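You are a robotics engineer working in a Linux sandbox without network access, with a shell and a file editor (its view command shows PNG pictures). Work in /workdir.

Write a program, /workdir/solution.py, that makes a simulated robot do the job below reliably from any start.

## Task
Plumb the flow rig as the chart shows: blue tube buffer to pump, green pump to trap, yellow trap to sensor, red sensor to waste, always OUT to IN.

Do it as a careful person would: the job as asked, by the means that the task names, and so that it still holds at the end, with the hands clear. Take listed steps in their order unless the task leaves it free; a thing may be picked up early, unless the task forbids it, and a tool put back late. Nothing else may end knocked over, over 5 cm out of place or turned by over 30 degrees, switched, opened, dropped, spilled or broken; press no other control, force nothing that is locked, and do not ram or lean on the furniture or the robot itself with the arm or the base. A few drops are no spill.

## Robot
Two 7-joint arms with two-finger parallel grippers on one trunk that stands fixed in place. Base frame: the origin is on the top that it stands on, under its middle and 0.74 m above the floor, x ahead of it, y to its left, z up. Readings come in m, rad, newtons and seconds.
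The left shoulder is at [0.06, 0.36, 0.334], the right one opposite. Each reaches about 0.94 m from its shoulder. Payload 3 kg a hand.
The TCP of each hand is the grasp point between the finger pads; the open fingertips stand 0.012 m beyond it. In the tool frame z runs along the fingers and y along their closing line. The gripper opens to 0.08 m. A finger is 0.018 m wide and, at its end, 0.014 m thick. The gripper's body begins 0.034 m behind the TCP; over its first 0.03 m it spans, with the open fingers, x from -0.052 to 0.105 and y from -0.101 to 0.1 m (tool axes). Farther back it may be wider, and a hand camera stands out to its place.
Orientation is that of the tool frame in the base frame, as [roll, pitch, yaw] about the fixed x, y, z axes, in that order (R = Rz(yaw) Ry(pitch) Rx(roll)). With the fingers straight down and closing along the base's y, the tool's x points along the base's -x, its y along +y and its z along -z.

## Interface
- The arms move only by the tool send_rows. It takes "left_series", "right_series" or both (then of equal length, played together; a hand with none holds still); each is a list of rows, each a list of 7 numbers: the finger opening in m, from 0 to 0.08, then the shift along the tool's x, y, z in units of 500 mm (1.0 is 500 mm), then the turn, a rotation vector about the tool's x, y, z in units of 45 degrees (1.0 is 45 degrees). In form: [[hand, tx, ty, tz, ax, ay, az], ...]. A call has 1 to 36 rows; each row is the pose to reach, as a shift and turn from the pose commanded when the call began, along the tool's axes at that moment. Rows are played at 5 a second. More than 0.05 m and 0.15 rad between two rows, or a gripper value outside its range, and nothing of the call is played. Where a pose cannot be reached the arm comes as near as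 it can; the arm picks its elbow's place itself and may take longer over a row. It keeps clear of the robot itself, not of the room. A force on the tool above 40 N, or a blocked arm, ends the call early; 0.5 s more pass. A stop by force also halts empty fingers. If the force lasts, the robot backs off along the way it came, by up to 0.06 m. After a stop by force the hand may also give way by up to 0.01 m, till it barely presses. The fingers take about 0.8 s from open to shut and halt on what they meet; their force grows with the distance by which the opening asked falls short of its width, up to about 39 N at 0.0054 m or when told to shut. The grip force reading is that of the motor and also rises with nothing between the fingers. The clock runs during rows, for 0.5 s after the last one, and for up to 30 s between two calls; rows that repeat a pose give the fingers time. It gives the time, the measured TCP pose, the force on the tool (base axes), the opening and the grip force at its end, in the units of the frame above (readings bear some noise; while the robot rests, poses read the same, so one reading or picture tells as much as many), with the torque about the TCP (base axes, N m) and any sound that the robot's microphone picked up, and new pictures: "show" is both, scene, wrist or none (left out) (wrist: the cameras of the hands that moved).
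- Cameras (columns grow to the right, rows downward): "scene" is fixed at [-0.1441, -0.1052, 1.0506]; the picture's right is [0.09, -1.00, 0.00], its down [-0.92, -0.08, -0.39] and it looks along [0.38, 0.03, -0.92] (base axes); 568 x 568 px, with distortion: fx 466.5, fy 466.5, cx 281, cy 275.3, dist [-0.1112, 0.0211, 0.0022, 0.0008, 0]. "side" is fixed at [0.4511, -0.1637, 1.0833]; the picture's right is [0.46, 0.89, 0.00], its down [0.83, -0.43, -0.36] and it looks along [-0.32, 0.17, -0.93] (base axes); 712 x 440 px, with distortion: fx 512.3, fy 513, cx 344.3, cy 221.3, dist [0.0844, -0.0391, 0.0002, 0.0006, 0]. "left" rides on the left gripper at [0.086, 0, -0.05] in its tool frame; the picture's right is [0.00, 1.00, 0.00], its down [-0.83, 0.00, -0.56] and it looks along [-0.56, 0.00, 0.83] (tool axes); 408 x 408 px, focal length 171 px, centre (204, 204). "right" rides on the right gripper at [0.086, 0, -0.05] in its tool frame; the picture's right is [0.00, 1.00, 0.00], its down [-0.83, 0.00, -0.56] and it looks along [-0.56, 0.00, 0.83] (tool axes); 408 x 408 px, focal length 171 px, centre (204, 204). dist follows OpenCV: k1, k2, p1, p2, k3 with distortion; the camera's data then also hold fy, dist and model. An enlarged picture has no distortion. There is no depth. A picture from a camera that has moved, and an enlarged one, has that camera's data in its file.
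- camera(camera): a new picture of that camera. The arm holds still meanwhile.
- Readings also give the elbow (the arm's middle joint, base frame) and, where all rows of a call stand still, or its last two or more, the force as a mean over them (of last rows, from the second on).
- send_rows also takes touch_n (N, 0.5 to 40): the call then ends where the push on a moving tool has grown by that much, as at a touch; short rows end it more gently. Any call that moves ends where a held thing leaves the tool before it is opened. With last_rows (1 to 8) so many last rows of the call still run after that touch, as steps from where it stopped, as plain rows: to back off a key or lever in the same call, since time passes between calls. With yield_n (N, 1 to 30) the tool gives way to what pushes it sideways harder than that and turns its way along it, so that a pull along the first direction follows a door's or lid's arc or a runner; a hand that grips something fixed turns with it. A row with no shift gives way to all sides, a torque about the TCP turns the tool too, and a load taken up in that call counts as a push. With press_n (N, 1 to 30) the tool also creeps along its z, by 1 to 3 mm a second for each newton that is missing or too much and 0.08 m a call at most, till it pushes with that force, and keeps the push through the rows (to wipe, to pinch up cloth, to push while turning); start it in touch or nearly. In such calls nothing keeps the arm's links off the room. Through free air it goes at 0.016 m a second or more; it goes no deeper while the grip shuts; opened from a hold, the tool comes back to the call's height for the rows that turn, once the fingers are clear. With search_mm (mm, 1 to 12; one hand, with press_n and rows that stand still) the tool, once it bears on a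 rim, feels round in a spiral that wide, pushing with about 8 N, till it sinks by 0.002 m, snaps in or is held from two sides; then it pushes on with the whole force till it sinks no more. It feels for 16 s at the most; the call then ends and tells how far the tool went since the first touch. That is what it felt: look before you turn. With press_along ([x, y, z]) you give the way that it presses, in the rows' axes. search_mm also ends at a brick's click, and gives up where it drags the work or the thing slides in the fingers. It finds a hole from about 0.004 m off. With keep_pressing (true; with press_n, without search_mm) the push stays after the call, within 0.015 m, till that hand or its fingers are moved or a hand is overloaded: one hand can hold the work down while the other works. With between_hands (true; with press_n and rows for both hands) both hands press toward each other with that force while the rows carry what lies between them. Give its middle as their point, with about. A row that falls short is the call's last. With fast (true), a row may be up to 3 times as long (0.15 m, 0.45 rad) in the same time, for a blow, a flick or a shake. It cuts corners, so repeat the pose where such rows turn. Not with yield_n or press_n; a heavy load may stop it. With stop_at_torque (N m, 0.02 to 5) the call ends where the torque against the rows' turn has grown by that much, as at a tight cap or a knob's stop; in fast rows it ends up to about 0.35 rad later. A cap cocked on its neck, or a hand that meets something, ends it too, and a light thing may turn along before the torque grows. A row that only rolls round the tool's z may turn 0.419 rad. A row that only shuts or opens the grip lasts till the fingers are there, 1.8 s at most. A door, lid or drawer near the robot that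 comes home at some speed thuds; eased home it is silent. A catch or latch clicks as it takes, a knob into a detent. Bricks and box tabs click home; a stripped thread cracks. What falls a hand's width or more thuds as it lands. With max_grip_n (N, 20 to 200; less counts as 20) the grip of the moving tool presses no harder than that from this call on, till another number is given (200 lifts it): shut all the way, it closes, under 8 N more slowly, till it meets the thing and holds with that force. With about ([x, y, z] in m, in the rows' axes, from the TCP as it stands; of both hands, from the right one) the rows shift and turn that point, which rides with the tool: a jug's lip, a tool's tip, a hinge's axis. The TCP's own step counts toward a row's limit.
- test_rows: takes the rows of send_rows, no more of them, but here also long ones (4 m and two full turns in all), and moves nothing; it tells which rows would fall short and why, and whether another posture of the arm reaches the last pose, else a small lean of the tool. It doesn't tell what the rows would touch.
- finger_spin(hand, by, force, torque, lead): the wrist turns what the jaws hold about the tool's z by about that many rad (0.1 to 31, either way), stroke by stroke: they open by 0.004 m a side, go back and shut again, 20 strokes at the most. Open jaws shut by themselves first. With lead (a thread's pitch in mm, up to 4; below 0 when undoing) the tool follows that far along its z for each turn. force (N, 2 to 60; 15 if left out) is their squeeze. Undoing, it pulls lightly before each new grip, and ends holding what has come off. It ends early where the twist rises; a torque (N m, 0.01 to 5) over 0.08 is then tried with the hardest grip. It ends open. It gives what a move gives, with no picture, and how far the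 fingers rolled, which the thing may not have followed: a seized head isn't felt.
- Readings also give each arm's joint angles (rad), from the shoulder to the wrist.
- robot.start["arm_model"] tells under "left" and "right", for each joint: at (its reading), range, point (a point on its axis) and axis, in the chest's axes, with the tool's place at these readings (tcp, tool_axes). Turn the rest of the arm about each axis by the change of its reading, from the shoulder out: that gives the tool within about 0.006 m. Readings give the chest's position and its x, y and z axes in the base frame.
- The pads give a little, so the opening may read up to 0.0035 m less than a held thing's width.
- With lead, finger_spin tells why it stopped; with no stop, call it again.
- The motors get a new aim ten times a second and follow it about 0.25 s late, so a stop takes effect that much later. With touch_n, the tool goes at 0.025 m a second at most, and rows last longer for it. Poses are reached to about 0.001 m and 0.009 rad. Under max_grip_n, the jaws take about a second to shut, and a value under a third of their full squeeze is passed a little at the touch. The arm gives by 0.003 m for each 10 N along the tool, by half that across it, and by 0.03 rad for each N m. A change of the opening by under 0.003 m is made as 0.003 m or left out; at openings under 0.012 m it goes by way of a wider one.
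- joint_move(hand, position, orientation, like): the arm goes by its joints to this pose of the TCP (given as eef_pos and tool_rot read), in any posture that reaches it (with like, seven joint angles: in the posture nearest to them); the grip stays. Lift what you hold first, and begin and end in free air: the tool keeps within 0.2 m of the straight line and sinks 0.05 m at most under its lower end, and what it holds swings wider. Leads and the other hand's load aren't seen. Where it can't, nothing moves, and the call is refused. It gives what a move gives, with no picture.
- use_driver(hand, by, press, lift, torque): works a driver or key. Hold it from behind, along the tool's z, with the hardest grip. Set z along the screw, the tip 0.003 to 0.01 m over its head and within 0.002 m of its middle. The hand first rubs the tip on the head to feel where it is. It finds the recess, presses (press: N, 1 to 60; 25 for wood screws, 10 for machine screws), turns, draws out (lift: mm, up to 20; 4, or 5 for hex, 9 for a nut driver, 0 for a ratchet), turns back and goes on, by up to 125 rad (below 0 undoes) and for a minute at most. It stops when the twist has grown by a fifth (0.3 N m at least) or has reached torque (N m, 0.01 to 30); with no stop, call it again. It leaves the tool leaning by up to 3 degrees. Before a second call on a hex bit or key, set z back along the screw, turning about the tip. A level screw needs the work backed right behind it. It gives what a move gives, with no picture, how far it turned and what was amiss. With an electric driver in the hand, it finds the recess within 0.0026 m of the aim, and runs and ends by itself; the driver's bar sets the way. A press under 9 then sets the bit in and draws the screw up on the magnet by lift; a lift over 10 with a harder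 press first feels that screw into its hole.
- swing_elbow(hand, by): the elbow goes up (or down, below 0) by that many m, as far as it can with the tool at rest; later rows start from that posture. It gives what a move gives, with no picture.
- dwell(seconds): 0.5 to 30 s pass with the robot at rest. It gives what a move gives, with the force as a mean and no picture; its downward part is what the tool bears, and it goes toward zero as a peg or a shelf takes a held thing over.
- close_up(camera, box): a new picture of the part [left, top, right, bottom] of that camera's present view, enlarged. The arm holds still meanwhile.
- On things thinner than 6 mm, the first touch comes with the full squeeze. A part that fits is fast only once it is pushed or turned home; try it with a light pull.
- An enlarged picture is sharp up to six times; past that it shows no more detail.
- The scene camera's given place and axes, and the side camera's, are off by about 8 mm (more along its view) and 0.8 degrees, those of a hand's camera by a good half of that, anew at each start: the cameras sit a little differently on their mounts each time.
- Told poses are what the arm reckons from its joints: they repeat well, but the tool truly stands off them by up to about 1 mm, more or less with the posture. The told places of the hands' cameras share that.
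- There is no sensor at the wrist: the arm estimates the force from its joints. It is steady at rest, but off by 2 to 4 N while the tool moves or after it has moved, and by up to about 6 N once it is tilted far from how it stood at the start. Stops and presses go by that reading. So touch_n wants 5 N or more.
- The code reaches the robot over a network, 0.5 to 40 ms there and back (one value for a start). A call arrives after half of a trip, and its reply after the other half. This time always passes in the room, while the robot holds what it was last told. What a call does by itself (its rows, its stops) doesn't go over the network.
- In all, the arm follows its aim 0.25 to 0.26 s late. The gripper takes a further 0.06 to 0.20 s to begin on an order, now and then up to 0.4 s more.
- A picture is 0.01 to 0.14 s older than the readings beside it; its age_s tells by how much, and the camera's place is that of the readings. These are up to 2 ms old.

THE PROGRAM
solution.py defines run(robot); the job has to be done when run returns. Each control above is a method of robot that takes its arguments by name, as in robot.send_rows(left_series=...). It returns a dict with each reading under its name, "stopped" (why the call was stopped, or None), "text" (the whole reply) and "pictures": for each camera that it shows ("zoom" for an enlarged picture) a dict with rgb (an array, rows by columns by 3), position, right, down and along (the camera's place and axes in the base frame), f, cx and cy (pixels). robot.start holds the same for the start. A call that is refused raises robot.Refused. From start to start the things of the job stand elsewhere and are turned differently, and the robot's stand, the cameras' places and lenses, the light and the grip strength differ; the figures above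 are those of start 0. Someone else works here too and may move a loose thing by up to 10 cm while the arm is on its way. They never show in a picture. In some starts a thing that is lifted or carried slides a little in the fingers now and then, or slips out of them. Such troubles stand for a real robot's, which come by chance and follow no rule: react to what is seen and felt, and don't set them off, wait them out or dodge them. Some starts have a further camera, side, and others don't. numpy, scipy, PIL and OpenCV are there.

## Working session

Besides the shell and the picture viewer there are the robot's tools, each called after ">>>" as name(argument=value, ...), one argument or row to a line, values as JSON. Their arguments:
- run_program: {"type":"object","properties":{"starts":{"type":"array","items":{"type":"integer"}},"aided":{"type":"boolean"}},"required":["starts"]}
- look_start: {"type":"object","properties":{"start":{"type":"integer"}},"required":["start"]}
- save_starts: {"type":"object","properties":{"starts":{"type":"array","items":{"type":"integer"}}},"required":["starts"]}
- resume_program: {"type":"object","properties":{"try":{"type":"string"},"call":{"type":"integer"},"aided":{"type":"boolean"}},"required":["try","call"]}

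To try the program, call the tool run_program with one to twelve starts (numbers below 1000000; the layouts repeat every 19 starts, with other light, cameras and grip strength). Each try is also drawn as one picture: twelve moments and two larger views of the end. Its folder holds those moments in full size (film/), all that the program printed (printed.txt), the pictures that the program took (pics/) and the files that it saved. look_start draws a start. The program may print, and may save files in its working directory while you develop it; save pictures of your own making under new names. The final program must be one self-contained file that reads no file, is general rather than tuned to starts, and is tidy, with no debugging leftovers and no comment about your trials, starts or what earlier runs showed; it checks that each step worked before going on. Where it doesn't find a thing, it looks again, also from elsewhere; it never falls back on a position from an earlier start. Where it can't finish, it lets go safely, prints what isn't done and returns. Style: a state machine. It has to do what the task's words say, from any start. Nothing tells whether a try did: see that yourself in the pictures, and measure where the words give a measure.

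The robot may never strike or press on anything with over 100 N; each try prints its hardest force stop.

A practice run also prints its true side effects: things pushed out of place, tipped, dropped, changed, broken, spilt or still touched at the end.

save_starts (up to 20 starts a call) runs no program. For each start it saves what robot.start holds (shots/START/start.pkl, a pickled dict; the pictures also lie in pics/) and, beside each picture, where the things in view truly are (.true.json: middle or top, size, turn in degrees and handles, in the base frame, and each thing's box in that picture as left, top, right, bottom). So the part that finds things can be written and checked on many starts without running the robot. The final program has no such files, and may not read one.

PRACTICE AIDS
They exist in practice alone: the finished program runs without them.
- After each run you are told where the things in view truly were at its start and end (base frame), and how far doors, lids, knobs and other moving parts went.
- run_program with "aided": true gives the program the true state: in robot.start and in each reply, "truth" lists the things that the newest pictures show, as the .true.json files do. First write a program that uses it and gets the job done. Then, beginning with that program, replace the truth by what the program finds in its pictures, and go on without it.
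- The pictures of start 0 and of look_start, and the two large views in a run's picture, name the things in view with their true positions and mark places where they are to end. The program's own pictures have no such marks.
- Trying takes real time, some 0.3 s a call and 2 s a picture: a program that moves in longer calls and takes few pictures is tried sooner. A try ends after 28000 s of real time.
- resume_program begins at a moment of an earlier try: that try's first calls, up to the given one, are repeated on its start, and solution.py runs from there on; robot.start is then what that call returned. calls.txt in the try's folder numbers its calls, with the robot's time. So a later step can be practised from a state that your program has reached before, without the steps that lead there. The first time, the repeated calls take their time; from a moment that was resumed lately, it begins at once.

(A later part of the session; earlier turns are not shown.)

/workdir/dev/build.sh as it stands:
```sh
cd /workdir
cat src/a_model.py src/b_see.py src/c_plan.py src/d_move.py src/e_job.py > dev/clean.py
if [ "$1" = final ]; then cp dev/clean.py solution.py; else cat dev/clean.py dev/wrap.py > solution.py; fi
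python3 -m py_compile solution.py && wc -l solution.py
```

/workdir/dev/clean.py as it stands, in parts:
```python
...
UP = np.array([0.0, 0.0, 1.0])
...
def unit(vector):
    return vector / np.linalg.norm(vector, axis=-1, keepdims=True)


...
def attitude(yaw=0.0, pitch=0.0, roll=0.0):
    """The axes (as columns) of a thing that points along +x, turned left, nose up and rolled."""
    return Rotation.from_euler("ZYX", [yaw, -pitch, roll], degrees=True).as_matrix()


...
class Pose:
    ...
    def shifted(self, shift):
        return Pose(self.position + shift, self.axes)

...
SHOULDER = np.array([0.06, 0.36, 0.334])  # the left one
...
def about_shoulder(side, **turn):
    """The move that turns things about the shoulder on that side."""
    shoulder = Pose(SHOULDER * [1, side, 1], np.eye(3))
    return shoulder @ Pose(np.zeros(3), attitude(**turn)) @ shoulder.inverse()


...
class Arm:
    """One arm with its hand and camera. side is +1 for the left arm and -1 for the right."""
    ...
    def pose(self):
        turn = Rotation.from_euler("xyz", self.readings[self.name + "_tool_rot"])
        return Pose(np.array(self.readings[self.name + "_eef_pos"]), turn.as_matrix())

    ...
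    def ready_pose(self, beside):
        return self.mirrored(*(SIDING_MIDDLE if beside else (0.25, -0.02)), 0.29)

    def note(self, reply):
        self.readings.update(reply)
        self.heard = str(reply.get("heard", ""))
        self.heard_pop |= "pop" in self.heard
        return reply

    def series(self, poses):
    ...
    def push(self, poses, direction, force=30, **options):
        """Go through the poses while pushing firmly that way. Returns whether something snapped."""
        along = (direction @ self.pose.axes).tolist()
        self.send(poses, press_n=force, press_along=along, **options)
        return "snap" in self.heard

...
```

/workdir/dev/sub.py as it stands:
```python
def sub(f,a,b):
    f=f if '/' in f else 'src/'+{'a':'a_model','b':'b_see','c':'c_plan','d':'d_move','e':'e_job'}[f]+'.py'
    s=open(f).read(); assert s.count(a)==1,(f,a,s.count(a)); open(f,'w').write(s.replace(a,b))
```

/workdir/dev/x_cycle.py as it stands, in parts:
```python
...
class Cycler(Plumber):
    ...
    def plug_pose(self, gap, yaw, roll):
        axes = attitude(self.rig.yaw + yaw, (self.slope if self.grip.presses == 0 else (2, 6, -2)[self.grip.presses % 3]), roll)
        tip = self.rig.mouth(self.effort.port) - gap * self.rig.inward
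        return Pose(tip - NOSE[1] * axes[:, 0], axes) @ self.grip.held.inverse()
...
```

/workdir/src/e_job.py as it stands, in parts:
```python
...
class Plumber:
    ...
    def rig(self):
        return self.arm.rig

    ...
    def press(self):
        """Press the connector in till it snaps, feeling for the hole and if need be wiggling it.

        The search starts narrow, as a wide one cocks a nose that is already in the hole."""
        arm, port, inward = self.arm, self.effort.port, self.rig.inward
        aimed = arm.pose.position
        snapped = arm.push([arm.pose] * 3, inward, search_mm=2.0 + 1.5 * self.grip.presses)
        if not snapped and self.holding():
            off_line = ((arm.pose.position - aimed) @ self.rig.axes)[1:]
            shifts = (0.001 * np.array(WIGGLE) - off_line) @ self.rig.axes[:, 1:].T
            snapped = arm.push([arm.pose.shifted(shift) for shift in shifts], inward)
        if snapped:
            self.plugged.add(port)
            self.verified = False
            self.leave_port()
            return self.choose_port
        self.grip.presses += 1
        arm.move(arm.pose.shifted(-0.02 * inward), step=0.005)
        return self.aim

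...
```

```bash
cd /workdir; cat src/c_plan.py; cat dev/wrap.py
```

```text
# ---------------------------------------------------------------------------------------------
# Planning grips
# ---------------------------------------------------------------------------------------------

PLUG_SPOT = -0.007  # where along a connector it is held for plugging
MOST_LEAN = 36.0
SHOULDER = np.array([0.06, 0.36, 0.334])  # the left one
HOVER = 0.04
PAD_HALF, PAD_TIP, PAD_THICKNESS = 0.009, 0.012, 0.014
STIFF_LENGTH = 0.06  # so much tube turns with the hand; the rest trails like a rope
WRIST_BACK = 0.21  # from the tool's point to the wrist
# Level shifts, forward and sideways, at which the fingers may come down beside a hanging tube.
SIDESTEPS = grid(0.008 * np.arange(-4, 5), 0.006 * np.arange(-5, 6), [0.0]).reshape(-1, 3)

# Points on the underside of the hand's body, its sensor box, its camera and the wrist (tool axes).
_ACROSS = np.linspace(-0.1, 0.1, 21)
_ROUND = np.array([attitude(yaw)[:, 0] for yaw in range(0, 360, 30)])
HAND_BODY = np.concatenate([points.reshape(-1, 3) for points in (
    grid([-0.019, 0.0, 0.019], _ACROSS, [-0.034]), grid([-0.03, 0.03], _ACROSS[::2], [-0.07]),
    grid([-0.052], [-0.016, 0.0, 0.016], [-0.049, -0.086]),
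    grid([0.0975], [-0.02, 0.0, 0.02], [-0.055]), grid([0.074, 0.109], [-0.02, 0.02], [-0.07]),
    0.045 * _ROUND - 0.107 * UP, 0.055 * _ROUND - 0.16 * UP, 0.075 * _ROUND - WRIST_BACK * UP)])


def hand_points(pose, opening):
    sides = np.array([-1.0, 1.0])
    faces = np.outer(sides, opening / 2 + np.array([0, PAD_THICKNESS])).ravel()
    tips = grid(PAD_HALF * sides, faces, [PAD_TIP, -0.005])
    roots = grid(0.011 * sides, sides * (opening / 2 + 0.026), [-0.03])
    return pose.place(np.concatenate([tips.reshape(-1, 3), roots.reshape(-1, 3), HAND_BODY]))


def lowest_height(axes):
    """The height of the tool's point at which the fingertips just clear the table."""
    return PAD_TIP * abs(axes[2, 2]) + PAD_HALF * abs(axes[2, 0]) + 0.0008


def trunk_gap(pose, side):
    """How much room the trunk leaves the wrist of the arm on that side, up to what is ample."""
    x, y, _ = pose.drawn_back(WRIST_BACK).position
    return min(x + 0.6 * max(abs(side * y + 0.03) - 0.05, 0.0), 0.15)


def about_shoulder(side, **turn):
    """The move that turns things about the shoulder on that side."""
    shoulder = Pose(SHOULDER * [1, side, 1], np.eye(3))
    return shoulder @ Pose(np.zeros(3), attitude(**turn)) @ shoulder.inverse()


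def strain(pose, side):
    """The cost of a pose near the limits of the arm on that side; infinite well beyond them."""
    tilt = pitch_of(-pose.axes[:, 0])
    if in_siding(pose.position):  # the arm stands as before the rig, but a quarter turn further out
        if side * pose.position[1] < 0.0 or tilt > 15.0:  # tilting swings the elbow to the wall
            return np.inf
        pose = about_shoulder(side, yaw=-90.0 * side) @ pose
    wrist, hand = (pose.drawn_back(back).position * [1, side, 1] for back in (WRIST_BACK, 0.11))
    yaw = side * heading_of(-pose.axes[:, 0])
    folded = 0.26 + 0.0005 * max(tilt, 0.0)
    leeway = min(np.linalg.norm((wrist - SHOULDER)[:2]) - folded,  # the elbow folds no further
                 np.linalg.norm((hand - SHOULDER * [1, -1, 1])[:2]) - 0.195,  # the other arm's foot
                 np.linalg.norm(hand[:2]) - 0.13,  # the trunk
                 wrist[0] + 0.4 * wrist[1] - 0.0018 * yaw - 0.02)  # the hand turns no further
    if leeway < -0.04:
        return np.inf
    return (60.0 * max(0.025 - leeway, 0.0) + 15.0 * (0.15 - trunk_gap(pose, side))
            + 0.015 * max(abs(yaw) - 35.0, 0.0))


def intrusion(points, radii, half_x, half_y, bottom):
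    """How far balls at these points (tool axes) reach into a box that comes down to bottom."""
    x, y, z = np.moveaxis(points, -1, 0)
    inside = np.minimum.reduce([half_x - np.abs(x), half_y - np.abs(y), bottom - z]) + radii
    return inside.max(axis=-1, initial=0.0)


@dataclass
class Grip:
    """A way to take hold of a connector, or of its tube at the distance -spot behind it."""
    port: Port
    connector: Connector
    spot: float
    point: np.ndarray
    pose: Pose
    opening: float
    held: Pose  # of the connector in the tool's frame, once the jaws have turned it into line
    cost: float = 0.0
    fit_to_plug: bool = False
    presses: int = 0
    sidestep: np.ndarray = field(default_factory=lambda: np.zeros(3))

    @property
    def crest(self):
        """The height at which the fingertips pass over what is to be gripped."""
        return self.point[2] + (COLLAR[2] if self.on_collar else RELIEF[2]) + 0.0015

    @property
    def way_in(self):
        """Poses that lead down at the sidestep, level to above the grip, and down to it."""
        rise = self.crest + lowest_height(self.pose.axes) - self.pose.position[2]
        near = self.pose.drawn_back(rise / -self.pose.axes[2, 2])
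        slide = [near.shifted(self.sidestep), near] if self.sidestep.any() else []
        return [self.pose.drawn_back(HOVER).shifted(self.sidestep), *slide, self.pose]

    @property
    def on_collar(self):
        return self.spot > RELIEF[0]

    @property
    def fit_to_hoist(self):
        return self.facing and self.spot > COLLAR[0]

    @property
    def trailing(self):
        """The length of tube that trails between the stiff piece in the hand and the connector."""
        return max(-self.spot - STIFF_LENGTH, 0.0)

    @property
    def facing(self):
        """Whether the nose points away from the camera, as it must for plugging."""
        return self.held.axes[0, 0] < 0

    @property
    def lean(self):
        """How far the fingers point toward the nose; that keeps the hand off the rig's bottles."""
        return pitch_of(self.held.axes[:, 0])

    @property
    def by_the_rim(self):
        """Whether the collar has slid so far forward that a push would pull it from the jaws."""
        return self.held.inverse().position[0] < COLLAR[0] - 0.003

    @property
    def widths(self):
        """The least and the most that the jaws read when they hold this and nothing else."""
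        return 0.009 if self.on_collar else 0.0015, 0.0135 if self.spot > -0.03 else 0.0075


def make_grip(port, connector, spot, point, way, yaw, tilt, lift):
    """The grip at a point where connector or tube runs along way, the hand turned by yaw."""
    axes = tool_axes(yaw, tilt)
    lowest = lowest_height(axes) + 0.0005 * (spot > RELIEF[0])
    pose = Pose(np.r_[point[:2], max(point[2] + lift, lowest)], axes)
    heading = yaw if abs(wrap(yaw - heading_of(way))) < 90 else yaw + 180
    lying = Pose(point, attitude(heading, pitch_of(way) if spot > RELIEF[0] else 0.0))
    skew = np.radians(wrap(heading - heading_of(way)))
    width = 2 * COLLAR[2] if spot > RELIEF[0] - PAD_HALF else 2 * RELIEF[2]
    opening = width / np.cos(skew) + 2 * PAD_HALF * abs(np.tan(skew)) + 0.008
    held = pose.inverse() @ lying.shifted(-spot * lying.axes[:, 0])
    return Grip(port, connector, spot, point, pose, opening, held, 1.4 * abs(skew))


def plan_way_in(grip, cloud, rig, plugged):
    """Choose the grip's sidestep. Returns the cost of the tubes that the hand meets on its way.

    A tube that hangs well above the connector is nudged aside by the fingers' outsides."""
    points, radii = grip.pose.inverse().place(cloud[:, :3]), cloud[:, 3]
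    fingers = np.array([PAD_HALF + 0.001, grip.opening / 2 + PAD_THICKNESS + 0.001, PAD_TIP])
    body = max(intrusion(points, radii, 0.02, 0.1, -0.034),
               intrusion(points - [0.092, 0.0, 0.0], radii, 0.02, 0.02, -0.055))
    lying = cloud[:, 2] < grip.crest + 0.005
    tips = intrusion(points[lying], radii[lying], *fingers)
    cost = 30 * min(body, 0.03) + 1500 * min(tips, 0.004)
    hanging = ~lying & (np.abs(points[:, :2]).max(axis=1) < 0.065)
    shifts = SIDESTEPS @ attitude(heading_of(-grip.pose.axes[:, 0])).T
    met = intrusion(points[hanging] - (shifts @ grip.pose.axes)[:, None], radii[hanging] + 0.001,
                    *fingers)
    nudges = np.linalg.norm(shifts, axis=1)
    price = 100 + 4000 * max(rig.to_rig(grip.point)[0] + 0.075, 0.0)  # dear where tubes begin
    costs = 1500 * np.minimum(met, 0.008) + (price + 6000 * nudges) * nudges
    for index in np.argsort(costs)[:12]:
        grip.sidestep = shifts[index]
        if all(rig.clearance(hand_points(pose, grip.opening), plugged) > 0.003
               for pose in grip.way_in[:-1]):
            return cost + costs[index]
    return np.inf


def room_at_port(grip, rig):
    """How far the hand stays off the rig when it pushes the connector home; 0 if it can't."""
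    if not grip.facing or abs(grip.spot - PLUG_SPOT) > 0.004 or grip.lean > MOST_LEAN:
        return 0.0
    home = Pose(rig.seat(grip.port).centre, rig.axes) @ grip.held.inverse()
    return rig.clearance(home.place(HAND_BODY), ())


def winding_risk(point, port, clouds, rig, plugged):
    """The tube that would be lost to detours if it were lifted here, inside other tubes' loops.

    It passes under such a loop, so it gets wound round it when it is carried out over it."""
    own, risk = [rig.port_y(end) for end in (port, port.partner)], 0.0
    for other in plugged:
        low, high = sorted(rig.port_y(end) for end in (other, other.partner))
        apart = max(low - max(own), min(own) - high)
        if other.kind == "IN" and other.partner in plugged and apart > 0.0:
            cloud = clouds[other.colour]
            abreast = cloud[np.abs(cloud[:, 1] - point[1]) < 0.01, 0]
            if abreast.min() < point[0] if len(abreast) else low < rig.to_rig(point)[1] < high:
                risk += apart
    return risk


def way_out(grip, hand, clouds):
    """The level shift that draws the front of a gripped connector from under the other tubes."""
    held = hand @ grip.held
    frame = Pose(held.position, attitude(heading_of(held.axes[:, 0])))
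    others = [cloud[:, :3] for colour, cloud in clouds.items() if colour != grip.port.colour]
    along, side, height = frame.inverse().place(np.concatenate(others)).T
    over = (along > grip.spot - PAD_HALF) & (np.abs(side) < 0.01) & (height > 0.004)
    free = NOSE[1] + 0.008
    return (along[over].min(initial=free) - free) * frame.axes[:, 0] * grip.on_collar


def grips_at(connector, spot, point, way, port, cloud, rig, plugged):
    """Every grip at one place that keeps the hand off the rig, with its cost."""
    manners = [(tilt, 0.007) for tilt in (-28.0, -15.0, 0.0, 13.0)]  # tilt and lift
    skews = (-45, -30, -15, 0, 15, 30, 45)
    if spot > RELIEF[0]:
        manners += [(tilt, 0.009) for tilt in (7.0, 18.0, 22.0, 26.0, 30.0)] + [(0.0, 0.0103)]
        skews = range(-40, 41, 10)
    for flip, skew, (tilt, lift) in itertools.product((0, 180), skews, manners):
        yaw = wrap(heading_of(way) + flip + skew)
        if abs(yaw) > 115:
            continue
        grip = make_grip(port, connector, spot, point, way, yaw, tilt, lift)
        room = rig.clearance(hand_points(grip.pose, grip.opening), plugged)
        if room < 0.003:
            continue
        spare = room_at_port(grip, rig) if lift < 0.01 else 0.0
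        grip.fit_to_plug = spare > 0.004 and (spot == PLUG_SPOT or abs(skew) < 15)
        grip.cost += plan_way_in(grip, cloud, rig, plugged) + 0.06 * max(abs(skew) - 30, 0)
        grip.cost += 100 * max(0.007 - room, 0) + 0.004 * abs(tilt - 13.0) + (lift > 0.01)
        grip.cost += 40 * abs(spot - PLUG_SPOT) if grip.on_collar else 2.0 - 15 * spot
        grip.cost += 12 * grip.trailing + 0.08 * max(grip.lean - 27.0, 0.0)
        grip.cost += 60 * max(0.0075 - spare, 0.0) * grip.fit_to_plug
        grip.cost += (1.5 if grip.trailing else 3.5) * (not grip.facing)
        yield grip


def possible_grips(connector, port, clouds, rig, plugged):
    """The grips on a connector and along the tube behind it."""
    own = clouds[port.colour]
    others = [cloud for colour, cloud in clouds.items() if colour != port.colour]
    spots = (0.017, 0.011, 0.005, -0.001, PLUG_SPOT, -0.0105, -0.016, -0.021)
    line = [(spot, connector.at(spot), connector.axis) for spot in spots]
    line += [(-distance, point, way) for distance, point, way in trace_tube(connector, own)]
    for spot, point, way in line:
        if spot < COLLAR[1]:
            near = np.array([place for along, place, _ in line if abs(along - spot) < 0.06])
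            apart = np.linalg.norm((own[:, None, :3] - near) * [1, 1, 0.3], axis=2).min(axis=1)
            cloud = np.concatenate([own[apart > 0.007], *others])
            yield from grips_at(connector, spot, point, way, port, cloud, rig, plugged)


# ======================= development logging (not part of the final program) =======================
import pickle as _pk, time as _tm, traceback as _tb
np.set_printoptions(precision=4, suppress=True, linewidth=200)
_LOG = {'views': [], 'events': []}
_F = open('dev.txt', 'w')
def _say(*a):
    print(*a, file=_F, flush=True)
_PL = [None]; _LIMIT = 2000
class _Spy:
    def __init__(s, r): s._r = r; s.start = r.start; s.Refused = r.Refused; s.truth = None; s.n = 0
    def __getattr__(s, k):
        f = getattr(s._r, k)
        def g(**kw):
            r = f(**kw); s.n += 1
            if r.get('time_s', 0) > _LIMIT: raise RuntimeError('dev time limit')
            s.t = r.get('time_s', 0)
            if r.get('truth'): s.truth = r['truth']
            if k in ('camera', 'close_up'):
                s.pic = list(r['pictures'].values())[0]
            elif k == 'test_rows':
                if 'fall short' in r['text']: _say('      test no:', r['text'][28:130])
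            else:
                h = kw.get('hand') or ('left' if 'left_series' in kw else 'right')
                ex = [l for l in r['text'].split('\n') if not l.startswith(("left_", "right_", "chest", "time_s", "head")) and "joints allow" not in l]
                R = Rotation.from_euler('xyz', r[h + '_tool_rot']).as_matrix() @ np.diag([-1., 1, -1])
                e = Rotation.from_matrix(R).as_euler('ZYX', degrees=True) * [1, -1, 1]
                _say(f"    #{s.n} {r['time_s']} {k[:4]} {h[0]} {[a for a in kw if a.endswith('_n')] or ''} p", np.array(r[h + '_eef_pos']), np.round(e, 1), 'F', r[h + '_contact_force'], 'w', r[h + '_width'], 'q', np.round(r[h + '_joint angles'], 1), 'ey', r[h + '_elbow'][1], ' | '.join(ex)[:330])
            return r
        return g
_look = Arm.look
def _look2(self, points=None):
    v = _look(self, points); pl = _PL[0]
    ok, jpg = cv2.imencode('.png', np.ascontiguousarray(self.robot.pic['rgb'][..., ::-1]))
    g = pl.grip
    _LOG['views'].append(dict({k: x for k, x in self.robot.pic.items() if k != 'rgb'}, png=jpg, n=self.robot.n, cam=self.name, state=pl._state, pos=self.pose.position, axes=self.pose.axes, mount=self.mount, white=self.white, rig=None if self.rig is None else self.rig.pose, truth=self.robot.truth, colour=pl.effort and pl.effort.port.colour, port=pl.effort and PORTS.index(pl.effort.port), held=g and (g.held.position.copy(), g.held.axes), plugged=[PORTS.index(p) for p in pl.plugged], target=pl.target))
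    _say(f'    #{self.robot.n} view {len(_LOG["views"]) - 1}')
    return v
Arm.look = _look2
_fit = fit_connector
def fit_connector(views, colour, guess, spread, rounds=2):
    c = _fit(views, colour, guess, spread, rounds)
    if len(views) == 1: _say('      fit', colour, np.round((c.centre - guess.centre) * 1000, 1), round(heading_of(c.axis) - heading_of(guess.axis), 1), round(c.quality, 2))
    return c
_mh = measure_held
def measure_held(view, colour, expected):
    p = _mh(view, colour, expected)
    ts = [t for t in _PL[0].robot.truth or [] if t['name'] == colour + ' connector']
    t = min(ts, key=lambda t: np.linalg.norm(np.array(t['centre']) - expected.position)) if ts else None
    _say('      held', None if p is None else (np.round((p.position - expected.position) * 1000, 1), round(pitch_of(p.axes[:, 0]))), 'true', t and (np.round((np.array(t['centre']) - expected.position) * 1000, 1), t['tilt'] - 90))
    return p
def _wrap_state(name):
    f = getattr(Plumber, name)
    def g(self):
        self._state = name; t = _tm.process_time()
        _say(name.upper(), self.effort and self.effort.port, self.arm and self.arm.name)
        n0 = self.robot.n
        try: r = f(self)
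        except (Setback, self.robot.Refused) as e: _say('  SETBACK', e); raise
        finally: _LOG['events'].append((name, self.effort and PORTS.index(self.effort.port), n0))
        if name == 'find_the_rig':
            for a in self.arms: _say('  rig', a.rig and a.rig.pose, a.mount)
        if name == 'seek': _say('  target', self.target)
        if name == 'lay_out': _say('  end', self.target)
        if name == 'survey':
            for c in self.connectors: _say('  conn', c.centre, round(heading_of(c.axis)), round(pitch_of(c.axis)), round(c.quality, 2))
            for t_ in self.robot.truth or []:
                if t_['name'] == self.effort.port.colour + ' connector': _say('  true', t_['centre'], wrap(t_['yaw'] + 90), t_['tilt'] - 90)
        if name == 'choose_grip' and r.__name__ == 'hover':
            q = self.grip; e = Rotation.from_matrix(q.pose.axes @ np.diag([-1., 1, -1])).as_euler('ZYX', degrees=True) * [1, -1, 1]
            _say('  grip', q.pose.position, np.round(e), 'spot', round(q.spot, 3), 'open', round(q.opening, 3), 'cost', round(q.cost, 2), 'plug' if q.fit_to_plug else '', 'side', np.round(q.sidestep[:2] * 1000))
        if _tm.process_time() - t > 2: _say('  cpu', round(_tm.process_time() - t, 1))
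        return r
    g.__name__ = name
    setattr(Plumber, name, g)
for _n in 'clear_the_way find_the_rig choose_port seek survey unplug choose_grip hover take stow fetch lay_out carry aim press inspect reseat recover finish'.split():
    if hasattr(Plumber, _n): _wrap_state(_n)
def run(robot):
    pl = _PL[0] = Plumber(_Spy(robot))
    try:
        pl.run()
    except Exception:
        _say(_tb.format_exc()); print(_tb.format_exc()[-500:] if 'dev time' not in _tb.format_exc() else 'DEV LIMIT')
    ev = _LOG['events']
    print(' '.join(f"{k}:" + ''.join({'seek': 's', 'survey': 'v', 'unplug': 'U', 'take': 't', 'lay_out': 'L', 'stow': 'S', 'fetch': 'F', 'press': 'P', 'recover': '!', 'inspect': 'I', 'reseat': 'R'}.get(n, '') for n, p, _ in ev if p == k) for k in range(8)))
    _pk.dump(_LOG, open('log.pkl', 'wb'))
```

```bash
cd /workdir; cat > /tmp/e.py <<'EOF'
exec(open('dev/sub.py').read())
sub('e', '''        """Press the connector in till it snaps, feeling for the hole and if need be wiggling it.

        The search starts narrow, as a wide one cocks a nose that is already in the hole."""
        arm, port, inward = self.arm, self.effort.port, self.rig.inward
        aimed = arm.pose.position
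        snapped = arm.push([arm.pose] * 3, inward, search_mm=2.0 + 1.5 * self.grip.presses)
''', '''        """Press the connector in till it snaps, and wiggle it if it sticks.

        The first push is straight and lets the port guide the nose; later ones feel for the hole."""
        arm, port, inward = self.arm, self.effort.port, self.rig.inward
        aimed = arm.pose.position
        if self.grip.presses == 0:
            snapped = arm.push([arm.pose] * 12, inward, yield_n=3)
        else:
            snapped = arm.push([arm.pose] * 3, inward, search_mm=5)
''')
sub('e', '(2, 6, -2)[self.grip.presses % 3]', '(1, 3, -2)[self.grip.presses % 3]')
EOF
python3 /tmp/e.py; ls runs/052_start2017; cat runs/052_start2017/printed.txt | head -50; wc -l runs/052_start2017/calls.txt; tail -150 runs/052_start2017/calls.txt | cut -c1-200 | head -60
```

```text
calls.txt
cyc.txt
film
film.png
pics
printed.txt
solution.py
lay_out: the tube is caught
lay_out: the tube is caught
seek: the hand doesn't come up
seek: the hand doesn't come up
seek: the hand doesn't come up
seek: the hand doesn't come up
seek: the hand doesn't come up
seek: the hand doesn't come up
seek: the hand doesn't come up
seek: the hand doesn't come up
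seek: the hand doesn't come up
seek: the hand doesn't come up
seek: the hand doesn't come up
seek: the hand doesn't come up
seek: the hand doesn't come up
seek: the hand doesn't come up
seek: the hand doesn't come up
seek: the hand doesn't come up
seek: the hand doesn't come up
seek: the hand doesn't come up
seek: the hand doesn't come up
seek: the hand doesn't come up
seek: the hand doesn't come up
seek: the hand doesn't come up
seek: the hand doesn't come up
seek: the hand doesn't come up
seek: the hand doesn't come up
seek: the hand doesn't come up
seek: the hand doesn't come up
seek: the hand doesn't come up
finish: the hand doesn't come up
finish: the hand doesn't come up
finish: the hand doesn't come up
finish: the hand doesn't come up
finish: the hand doesn't come up
Not done: blue tube in PUMP IN; green tube in PUMP OUT; green tube in TRAP IN; yellow tube in TRAP OUT; yellow tube in SENSOR IN; red tube in SENSOR OUT; red tube in WASTE IN
1384 runs/052_start2017/calls.txt
1235 902.0 s test_rows
1236 902.1 s test_rows
1237 902.1 s test_rows
1238 902.2 s test_rows
1239 902.9 s send_rows
1240 903.9 s send_rows
1241 904.8 s send_rows
1242 905.5 s send_rows
1243 905.6 s test_rows
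1244 905.6 s test_rows
1245 905.6 s test_rows
1246 905.7 s test_rows
1247 905.7 s test_rows
1248 905.7 s test_rows
1249 906.7 s send_rows
1250 907.4 s send_rows
1251 907.4 s test_rows
1252 907.5 s test_rows
1253 907.5 s test_rows
1254 907.6 s test_rows
1255 907.6 s test_rows
1256 907.6 s test_rows
1257 908.4 s send_rows
1258 909.3 s send_rows
1259 910.3 s send_rows
1260 911.0 s send_rows
1261 911.0 s test_rows
1262 911.0 s test_rows
1263 911.1 s test_rows
1264 911.1 s test_rows
1265 911.2 s test_rows
1266 911.2 s test_rows
1267 912.1 s send_rows
1268 912.9 s send_rows
1269 912.9 s test_rows
1270 913.0 s test_rows
1271 913.0 s test_rows
1272 913.0 s test_rows
1273 913.1 s test_rows
1274 913.1 s test_rows
1275 913.8 s send_rows
1276 914.8 s send_rows
1277 915.7 s send_rows
1278 916.4 s send_rows
1279 916.5 s test_rows
1280 916.5 s test_rows
1281 916.6 s test_rows
1282 916.6 s test_rows
1283 916.6 s test_rows
1284 916.7 s test_rows
1285 917.6 s send_rows
1286 918.3 s send_rows
1287 918.4 s test_rows
1288 918.4 s test_rows
1289 918.5 s test_rows
1290 918.5 s test_rows
1291 918.5 s test_rows
1292 918.5 s test_rows
1293 919.3 s send_rows
1294 920.2 s send_rows
```

```bash
cd /workdir; grep -v test_rows runs/052_start2017/calls.txt | awk '{print $1,$2,$4}' | tr '\n' ';' | cut -c1-9000; ls runs/052_start2017/pics | tail -30
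```

```text
1 4.0 send_rows;2 6.0 joint_move;3 8.1 send_rows;4 10.8 joint_move;5 13.0 joint_move;6 14.3 send_rows;7 14.3 camera;9 17.6 send_rows;10 17.6 close_up;12 20.4 send_rows;13 20.4 close_up;15 22.2 send_rows;16 22.3 close_up;18 24.2 send_rows;19 24.3 close_up;21 26.2 send_rows;22 28.9 joint_move;23 31.1 joint_move;24 32.5 send_rows;25 32.5 camera;27 35.8 send_rows;28 35.8 close_up;30 38.4 send_rows;31 38.4 close_up;33 40.2 send_rows;34 40.3 close_up;36 42.3 send_rows;37 42.3 close_up;39 44.4 send_rows;40 44.5 camera;42 46.4 send_rows;43 46.5 close_up;45 48.1 send_rows;46 48.1 close_up;48 50.1 send_rows;49 50.1 close_up;52 55.9 send_rows;53 56.0 close_up;54 58.4 send_rows;55 59.5 send_rows;56 60.8 send_rows;58 64.8 send_rows;59 66.7 joint_move;60 68.1 joint_move;61 69.8 joint_move;62 72.0 joint_move;63 74.8 joint_move;65 79.1 send_rows;66 80.9 send_rows;67 82.0 send_rows;69 86.4 send_rows;70 89.1 joint_move;71 91.3 joint_move;73 92.8 send_rows;74 92.9 camera;76 94.5 send_rows;77 94.5 close_up;79 96.1 send_rows;80 96.1 close_up;82 98.1 send_rows;83 98.2 close_up;86 107.4 send_rows;87 107.4 close_up;88 109.8 send_rows;89 111.1 send_rows;90 112.5 send_rows;92 116.2 send_rows;93 119.8 joint_move;94 121.3 joint_move;95 123.0 joint_move;96 125.2 joint_move;97 127.9 joint_move;99 132.3 send_rows;100 134.0 send_rows;101 135.2 send_rows;103 139.5 send_rows;104 142.2 joint_move;105 144.4 joint_move;107 146.0 send_rows;108 146.1 camera;110 147.8 send_rows;111 150.0 joint_move;112 152.2 joint_move;114 153.8 send_rows;115 153.8 close_up;117 155.4 send_rows;118 155.5 close_up;120 157.5 send_rows;121 157.5 close_up;124 165.8 send_rows;125 165.9 close_up;126 168.5 send_rows;127 169.6 send_rows;128 170.9 send_rows;144 176.2 send_rows;145 176.2 close_up;172 179.7 send_rows;173 184.3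 send_rows;174 185.7 send_rows;175 187.4 send_rows;177 201.4 send_rows;178 202.5 send_rows;179 207.3 joint_move;181 208.9 send_rows;182 208.9 camera;184 210.6 send_rows;185 210.6 close_up;187 212.2 send_rows;188 212.2 close_up;190 214.0 send_rows;191 214.0 close_up;200 221.3 send_rows;201 221.3 close_up;202 223.9 send_rows;203 225.2 send_rows;204 226.9 send_rows;205 228.1 send_rows;207 235.4 send_rows;208 236.5 send_rows;209 236.6 close_up;211 239.1 send_rows;212 244.1 send_rows;213 245.5 send_rows;214 247.0 send_rows;216 256.3 send_rows;217 257.4 send_rows;218 262.1 joint_move;244 265.8 send_rows;245 268.0 send_rows;246 269.3 send_rows;247 270.2 send_rows;248 270.3 close_up;292 275.0 send_rows;293 276.1 send_rows;294 277.2 send_rows;295 278.3 send_rows;296 279.2 send_rows;297 280.8 send_rows;299 283.2 send_rows;300 285.1 send_rows;301 286.4 send_rows;302 288.4 send_rows;304 291.9 send_rows;305 294.6 joint_move;306 299.1 send_rows;309 302.3 send_rows;310 304.3 send_rows;311 305.4 send_rows;312 307.1 send_rows;314 309.5 send_rows;315 309.5 close_up;317 311.1 send_rows;318 311.2 close_up;320 313.0 send_rows;321 313.0 close_up;324 323.8 send_rows;325 323.8 close_up;326 326.4 send_rows;327 327.7 send_rows;328 329.1 send_rows;331 333.5 send_rows;332 335.4 send_rows;333 336.6 send_rows;334 338.1 send_rows;336 340.7 send_rows;337 345.5 joint_move;339 347.1 send_rows;340 347.1 camera;342 348.7 send_rows;343 348.8 close_up;345 350.4 send_rows;346 350.4 close_up;348 352.2 send_rows;349 352.2 close_up;352 361.4 send_rows;353 361.5 close_up;354 364.1 send_rows;355 365.4 send_rows;356 366.8 send_rows;382 375.0 send_rows;383 375.0 close_up;417 379.8 send_rows;418 384.2 send_rows;419 385.6 send_rows;420 387.1 send_rows;422 401.1 send_rows;423 402.3 send_rows;424 404.3 joint_move;426 405.9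 send_rows;427 405.9 camera;429 407.7 send_rows;430 407.8 close_up;432 409.3 send_rows;433 409.4 close_up;435 411.2 send_rows;436 411.2 close_up;439 416.6 send_rows;440 416.6 close_up;441 419.0 send_rows;442 420.2 send_rows;443 421.9 send_rows;444 423.0 send_rows;446 427.4 send_rows;447 428.5 send_rows;448 428.6 close_up;450 431.0 send_rows;451 435.7 send_rows;452 436.9 send_rows;453 438.6 send_rows;455 447.9 send_rows;456 449.1 send_rows;457 451.2 joint_move;483 454.9 send_rows;484 457.0 send_rows;485 458.4 send_rows;486 459.3 send_rows;487 459.3 close_up;531 463.7 send_rows;532 464.8 send_rows;533 466.0 send_rows;534 467.6 send_rows;535 468.5 send_rows;536 470.0 send_rows;538 472.4 send_rows;539 474.6 send_rows;540 475.7 send_rows;541 477.6 send_rows;543 481.2 send_rows;544 483.9 joint_move;545 488.4 send_rows;548 491.8 send_rows;549 493.7 send_rows;550 495.0 send_rows;551 496.8 send_rows;553 499.1 send_rows;554 499.2 close_up;556 500.8 send_rows;557 500.8 close_up;559 502.8 send_rows;560 502.8 close_up;563 507.1 send_rows;564 507.2 close_up;565 509.5 send_rows;566 510.9 send_rows;567 512.2 send_rows;570 517.7 send_rows;571 519.8 send_rows;572 520.9 send_rows;573 522.6 send_rows;575 527.6 send_rows;576 527.6 camera;578 529.4 send_rows;579 532.0 joint_move;581 533.8 send_rows;582 533.8 close_up;584 535.4 send_rows;585 535.5 close_up;587 537.2 send_rows;588 537.3 close_up;591 542.2 send_rows;592 542.2 close_up;593 544.7 send_rows;594 545.8 send_rows;595 547.1 send_rows;621 551.4 send_rows;622 551.5 close_up;648 555.2 send_rows;649 559.4 send_rows;650 560.7 send_rows;651 562.2 send_rows;653 576.5 send_rows;654 577.6 send_rows;655 579.7 joint_move;657 581.2 send_rows;658 581.3 camera;660 582.9 send_rows;661 582.9 close_up;663 584.5 send_rows;664 584.5 close_up;666 586.3 send_rows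;667 586.3 close_up;670 593.1 send_rows;671 593.2 close_up;672 595.6 send_rows;673 596.9 send_rows;674 598.6 send_rows;675 599.7 send_rows;678 610.8 send_rows;679 612.0 send_rows;680 613.7 send_rows;681 614.8 send_rows;682 616.6 send_rows;684 630.9 send_rows;685 632.0 send_rows;686 636.6 joint_move;688 638.2 send_rows;689 638.2 camera;691 640.2 send_rows;692 640.2 close_up;694 641.8 send_rows;695 641.9 close_up;697 643.7 send_rows;698 643.7 close_up;700 648.8 send_rows;701 648.8 camera;703 650.6 send_rows;704 652.8 joint_move;705 655.0 joint_move;707 656.6 send_rows;708 656.6 close_up;710 658.2 send_rows;711 658.2 close_up;713 660.2 send_rows;714 660.2 close_up;717 666.8 send_rows;718 666.8 close_up;719 669.4 send_rows;720 670.8 send_rows;721 672.5 send_rows;722 673.6 send_rows;725 680.9 send_rows;726 682.0 send_rows;727 684.0 send_rows;728 685.3 send_rows;729 686.8 send_rows;731 696.8 send_rows;732 698.0 send_rows;733 698.0 camera;735 699.6 send_rows;736 699.6 close_up;738 701.2 send_rows;739 701.2 close_up;741 703.2 send_rows;742 703.3 close_up;745 708.7 send_rows;746 708.7 close_up;747 711.5 send_rows;748 712.9 send_rows;749 714.6 send_rows;750 715.7 send_rows;753 720.3 send_rows;754 721.4 send_rows;755 723.4 send_rows;756 724.5 send_rows;757 726.0 send_rows;759 737.7 send_rows;760 738.8 send_rows;761 741.2 joint_move;763 742.8 send_rows;764 742.8 camera;766 744.4 send_rows;767 744.4 close_up;769 746.0 send_rows;770 746.0 close_up;772 748.0 send_rows;773 748.0 close_up;776 753.7 send_rows;777 753.8 close_up;778 756.2 send_rows;779 757.5 send_rows;780 759.2 send_rows;781 760.3 send_rows;788 762.5 send_rows;789 763.6 send_rows;790 765.7 send_rows;791 766.9 send_rows;792 768.2 send_rows;799 769.4 send_rows;800 770.1 send_rows;807 771.1 send_rows;808 772.5 send_rows;809 773.5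 send_rows;810 774.2 send_rows;817 775.4 send_rows;818 776.1 send_rows;825 777.1 send_rows;826 778.0 send_rows;827 778.9 send_rows;828 779.7 send_rows;835 780.8 send_rows;836 781.6 send_rows;843 782.5 send_rows;844 783.5 send_rows;845 784.4 send_rows;846 785.1 send_rows;853 786.3 send_rows;854 787.0 send_rows;861 788.0 send_rows;862 789.0 send_rows;863 789.9 send_rows;864 790.6 send_rows;871 791.8 send_rows;872 792.5 send_rows;879 793.5 send_rows;880 794.4 send_rows;881 795.4 send_rows;882 796.1 send_rows;889 797.3 send_rows;890 798.0 send_rows;897 799.0 send_rows;898 799.9 send_rows;899 800.8 send_rows;900 801.6 send_rows;907 802.7 send_rows;908 803.5 send_rows;915 804.4 send_rows;916 805.4 send_rows;917 806.3 send_rows;918 807.0 send_rows;925 808.2 send_rows;926 808.9 send_rows;933 809.9 send_rows;934 810.8 send_rows;935 811.8 send_rows;936 812.5 send_rows;943 813.6 send_rows;944 814.4 send_rows;951 815.4 send_rows;952 816.3 send_rows;953 817.2 send_rows;954 818.0 send_rows;961 819.1 send_rows;962 819.8 send_rows;969 820.8 send_rows;970 821.8 send_rows;971 822.7 send_rows;972 823.4 send_rows;979 824.6 send_rows;980 825.3 send_rows;987 826.3 send_rows;988 827.2 send_rows;989 828.2 send_rows;990 828.9 send_rows;997 830.1 send_rows;998 830.8 send_rows;1005 831.8 send_rows;1006 832.7 send_rows;1007 833.6 send_rows;1008 834.4 send_rows;1015 835.5 send_rows;1016 836.3 send_rows;1023 837.2 send_rows;1024 838.2 send_rows;1025 839.1 send_rows;1026 839.9 send_rows;1033 841.0 send_rows;1034 841.7 send_rows;1041 842.7 send_rows;1042 843.6 send_rows;1043 844.6 send_rows;1044 845.3 send_rows;1051 846.5 send_rows;1052 847.2 send_rows;1059 848.2 send_rows;1060 849.1 send_rows;1061 850.1 send_rows;1062 850.8 send_rows;1069 852.0 send_rows;1070 852.7 send_rows;1077 853.7 send_row
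747_right.json
747_right.png
754_zoom.json
754_zoom.png
757_zoom.json
757_zoom.png
760_zoom.json
760_zoom.png
765_zoom.json
765_zoom.png
780_left.json
780_left.png
783_zoom.json
783_zoom.png
786_zoom.json
786_zoom.png
790_zoom.json
790_zoom.png
794_zoom.json
794_zoom.png
813_left.json
813_left.png
816_zoom.json
816_zoom.png
819_zoom.json
819_zoom.png
822_zoom.json
822_zoom.png
826_zoom.json
826_zoom.png
```

View /workdir/runs/052_start2017/film.png

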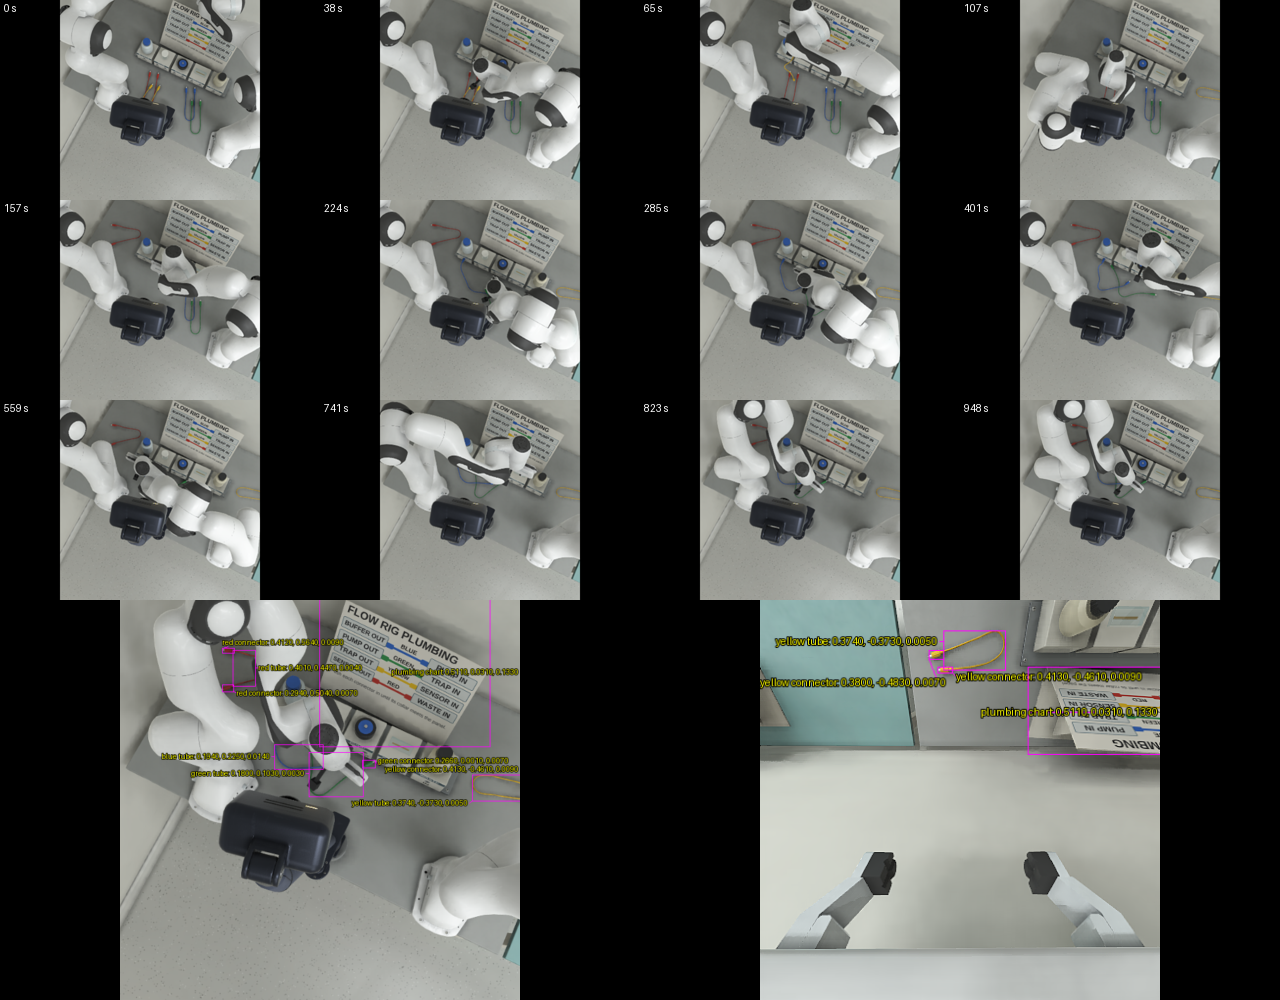

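```bash
cd /workdir; sh dev/build.sh final; cat > dev/x_stuck.py <<'EOF'

np.set_printoptions(precision=4, suppress=True, linewidth=200)
def run(robot):
    readings = dict(robot.start)
    arm = Arm(robot, readings, 'left', 1)
    def show(tag):
        e = Rotation.from_matrix(arm.pose.axes @ np.diag([-1., 1, -1])).as_euler('ZYX', degrees=True) * [1, -1, 1]
        print(tag, arm.pose.position, np.round(e), np.round(readings['left_joint angles'], 2), readings['left_elbow'], readings['left_contact_force'], readings.get('text', '')[-400:] if 0 else '')
    show('start')
    print([ (j.get('at'), j.get('range')) for j in robot.start.get('arm_model', {}).get('left', {}).get('joints', [])] if isinstance(robot.start.get('arm_model', {}).get('left'), dict) else robot.start.get('arm_model'))
    here = arm.pose
    for name, g in (('up', here.shifted(0.05 * UP)), ('up2', here.shifted(0.15 * UP)), ('ready', arm.ready_pose(False))):
        print(name, robot.test_rows(**arm.series([g]))['text'][:500])
    try:
        r = arm.note(robot.swing_elbow(hand='left', by=0.1)); print(r['text'][:300]); show('elbow')
    except Exception as e: print('E', e)
    here = arm.pose
    for name, g in (('up', here.shifted(0.05 * UP)), ('up2', here.shifted(0.15 * UP)), ('ready', arm.ready_pose(False))):
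        print(name, robot.test_rows(**arm.series([g]))['text'][:500])
EOF
cat dev/clean.py dev/x_stuck.py > solution.py
```

```text
1894 solution.py
```

>>> resume_program(
  try="052_start2017",
  call=792,
  aided=true,
)

```text
start 2017: the program ran to its end; ended at 769 s after 7 calls; force stops 0; side effects: none; picture: runs/053_start2017/film.png
truly, at the start (base frame, m): yellow tube middle [0.054, 0.146, 0.005]; yellow connector middle [0.151, 0.167, 0.007], turned -99.0 degrees; yellow connector middle [0.164, 0.122, 0.007], turned -92.0 degrees; red tube middle [0.124, 0.156, 0.003]; red connector middle [0.218, 0.208, 0.007], turned -74.0 degrees; red connector middle [0.23, 0.159, 0.007], turned -75.0 degrees; blue tube middle [0.139, -0.094, 0.003]; blue connector middle [0.225, -0.03, 0.007], turned -67.0 degrees; blue connector middle [0.244, -0.076, 0.007], turned -67.0 degrees; green tube middle [0.085, -0.156, 0.004]; green connector middle [0.17, -0.092, 0.007], turned -67.0 degrees; green connector middle [0.19, -0.138, 0.007], turned -66.0 degrees; plumbing chart middle [0.511, 0.031, 0.133], turned -93.0 degrees
truly, at the end (base frame, m): yellow tube middle [0.374, -0.373, 0.005]; yellow connector middle [0.413, -0.461, 0.009], turned -175.0 degrees; yellow connector middle [0.38, -0.483, 0.007], turned -165.0 degrees; red tube middle [0.401, 0.447, 0.004]; red connector middle [0.294, 0.504, 0.007], turned 49.0 degrees; red connector middle [0.412, 0.564, 0.009], turned 11.0 degrees; blue tube middle [0.194, 0.225, 0.014]; blue connector middle [0.268, 0.273, 0.047], turned 92.0 degrees; blue connector middle [0.228, 0.08, 0.007], turned 76.0 degrees; green tube middle [0.18, 0.103, 0.003]; green connector middle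 [0.268, 0.21, 0.007], turned -47.0 degrees; green connector middle [0.266, 0.001, 0.007], turned -127.0 degrees; plumbing chart middle [0.511, 0.031, 0.133], turned -93.0 degrees
start [0.2031 0.0949 0.0381] [-15.   7.  -0.] [-0.52  0.71  1.2   2.84 -1.76  0.7   2.04] [0.2971, 0.406, 0.5541] [0.5, -1.8, 0.4] 
[]
up left hand would fall short: row 1 (row 1: the arm would meet the robot's body; short by 0.05 m and 0.0 rad; another posture of the arm reaches the last pose)
up2 left hand would fall short: row 1 (row 1: the arm would meet the robot's body; short by 0.15 m and 0.0 rad; another posture of the arm reaches the last pose)
ready left hand would fall short: row 1 (row 1: the arm would meet the robot's body; short by 0.281 m and 0.297 rad; another posture of the arm reaches the last pose)
time_s: 769.3
left_eef_pos: [0.2032, 0.0952, 0.0382]
left_tool_rot: [3.136, 0.121, 2.878]
left_contact_force: [0.2, -0.1, 1.4]
left_ft_torque: [0.14, 0.01, -0.11]
left_width: 0.0224
left_grasp_force: 0.1
left_joint angles: [-0.398, 0.555, 1.121, 2.834, -1.71, 0.548, 2.063]
left_elbow: [0.2701, 0.367
elbow [0.2032 0.0952 0.0382] [-15.   7.   0.] [-0.4   0.56  1.12  2.83 -1.71  0.55  2.06] [0.2701, 0.3679, 0.5839] [0.2, -0.1, 1.4] 
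up left hand would fall short: row 1 (row 1: the arm would meet the robot's body; short by 0.044 m and 0.0 rad; another posture of the arm reaches the last pose)
up2 left hand would fall short: row 1 (row 1: the arm would meet the robot's body; short by 0.144 m and 0.0 rad; another posture of the arm reaches the last pose)
ready left hand would fall short: row 1 (row 1: the arm would meet the robot's body; short by 0.268 m and 0.279 rad; another posture of the arm reaches the last pose)
```

```bash
cd /workdir; cat > dev/x_stuck.py <<'EOF'

np.set_printoptions(precision=4, suppress=True, linewidth=200)
def run(robot):
    readings = dict(robot.start)
    arm = Arm(robot, readings, 'left', 1)
    def show(tag):
        e = Rotation.from_matrix(arm.pose.axes @ np.diag([-1., 1, -1])).as_euler('ZYX', degrees=True) * [1, -1, 1]
        print(tag, arm.pose.position, np.round(e), np.round(readings['left_joint angles'], 2), readings['left_elbow'], readings['left_contact_force'])
    show('start')
    here = arm.pose
    def t(name, *g): print(name, robot.test_rows(**arm.series(list(g)))['text'][27:150])
    for d in itertools.product((-1, 0, 1), (-1, 0, 1), (0, 1)):
        if any(d): t(str(d), here.shifted(0.025 * np.array(d)))
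    for k in ('yaw', 'pitch', 'roll'):
        for s in (-15, 15):
            t(f'{k} {s}', Pose(here.position + 0.02 * UP, attitude(**{k: s}) @ here.axes))
    outward = unit((here.position - SHOULDER) * [1, 1, 0])
    for turn in (4, 12, 30):
        t(f'whole {turn}', *[about_shoulder(1, pitch=u * outward[0], roll=u * outward[1]) @ here for u in range(2, turn + 1, 2)])
    t('out', here.shifted(0.06 * outward), here.shifted(0.06 * outward + 0.1 * UP))
    t('out2', here.shifted(0.03 * outward), here.shifted(0.1 * outward + 0.1 * UP))
EOF
cat dev/clean.py dev/x_stuck.py > solution.py
```

```text
(no output)
```

>>> resume_program(
  try="052_start2017",
  call=792,
  aided=true,
)

```text
start 2017: the program ran to its end; ended at 769 s after 28 calls; force stops 0; side effects: none; picture: runs/054_start2017/film.png
truly, at the start (base frame, m): yellow tube middle [0.054, 0.146, 0.005]; yellow connector middle [0.151, 0.167, 0.007], turned -99.0 degrees; yellow connector middle [0.164, 0.122, 0.007], turned -92.0 degrees; red tube middle [0.124, 0.156, 0.003]; red connector middle [0.218, 0.208, 0.007], turned -74.0 degrees; red connector middle [0.23, 0.159, 0.007], turned -75.0 degrees; blue tube middle [0.139, -0.094, 0.003]; blue connector middle [0.225, -0.03, 0.007], turned -67.0 degrees; blue connector middle [0.244, -0.076, 0.007], turned -67.0 degrees; green tube middle [0.085, -0.156, 0.004]; green connector middle [0.17, -0.092, 0.007], turned -67.0 degrees; green connector middle [0.19, -0.138, 0.007], turned -66.0 degrees; plumbing chart middle [0.511, 0.031, 0.133], turned -93.0 degrees
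truly, at the end (base frame, m): yellow tube middle [0.374, -0.373, 0.005]; yellow connector middle [0.413, -0.461, 0.009], turned -175.0 degrees; yellow connector middle [0.38, -0.483, 0.007], turned -165.0 degrees; red tube middle [0.401, 0.447, 0.004]; red connector middle [0.294, 0.504, 0.007], turned 49.0 degrees; red connector middle [0.412, 0.564, 0.009], turned 11.0 degrees; blue tube middle [0.194, 0.225, 0.014]; blue connector middle [0.228, 0.08, 0.007], turned 76.0 degrees; green tube middle [0.18, 0.103, 0.003]; green connector middle [0.268, 0.21, 0.007], turned -47.0 degrees; green connector middle [0.266, 0.001, 0.007], turned -127.0 degrees; plumbing chart middle [0.511, 0.031, 0.133], turned -93.0 degrees
49 0.0381] [-15.   7.  -0.] [-0.52  0.71  1.2   2.84 -1.76  0.7   2.04] [0.2971, 0.406, 0.5541] [0.5, -1.8, 0.4]
(-1, -1, 0) 
(-1, -1, 1)  row 1 (row 1: the arm would meet the robot's body; short by 0.02 m and 0.0 rad; another posture of the arm reaches the las
(-1, 0, 0)  row 1 (row 1: the arm would meet the robot's body; short by 0.025 m and 0.0 rad; another posture of the arm reaches the la
(-1, 0, 1)  row 1 (row 1: the arm would meet the robot's body; short by 0.035 m and 0.0 rad; another posture of the arm reaches the la
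(-1, 1, 0)  row 1 (row 1: the arm would meet the robot's body; short by 0.035 m and 0.0 rad; another posture of the arm reaches the la
(-1, 1, 1)  row 1 (row 1: the arm would meet the robot's body; short by 0.043 m and 0.0 rad; another posture of the arm reaches the la
(0, -1, 0) 
(0, -1, 1) 
(0, 0, 1)  row 1 (row 1: the arm would meet the robot's body; short by 0.025 m and 0.0 rad; another posture of the arm reaches the la
(0, 1, 0)  row 1 (row 1: the arm would meet the robot's body; short by 0.025 m and 0.0 rad; another posture of the arm reaches the la
(0, 1, 1)  row 1 (row 1: the arm would meet the robot's body; short by 0.035 m and 0.0 rad; another posture of the arm reaches the la
(1, -1, 0) 
(1, -1, 1) 
(1, 0, 0) 
(1, 0, 1)  row 1 (row 1: the arm would meet the robot's body; short by 0.01 m and 0.0 rad; another posture of the arm reaches the las
(1, 1, 0) 
(1, 1, 1)  row 1 (row 1: the arm would meet the robot's body; short by 0.043 m and 0.0 rad; another posture of the arm reaches the la
yaw -15  row 1 (row 1: the arm would meet the robot's body; short by 0.01 m and 0.122 rad; another posture of the arm reaches the l
yaw 15  row 1 (row 1: the arm would meet the robot's body; short by 0.02 m and 0.244 rad; another posture of the arm reaches the l
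pitch -15  row 1 (row 1: the arm would meet the robot's body; short by 0.01 m and 0.122 rad; another posture of the arm reaches the l
pitch 15  row 1 (row 1: the arm would meet the robot's body; short by 0.02 m and 0.244 rad; another posture of the arm reaches the l
roll -15  row 1 (row 1: the arm would meet the robot's body; short by 0.02 m and 0.279 rad; another posture of the arm reaches the l
roll 15 
whole 4 
whole 12  row 3, 4, 5, 6 (row 3: the arm would meet the robot's body; short by 0.011 m and 0.035 rad; another posture of the arm rea
whole 30  row 3, 4, 5, 6, 7, 8, 9, 10, 11, 12, 13, 14, 15 (row 3: the arm would meet the robot's body; short by 0.011 m and 0.035 ra
out 
out2
```

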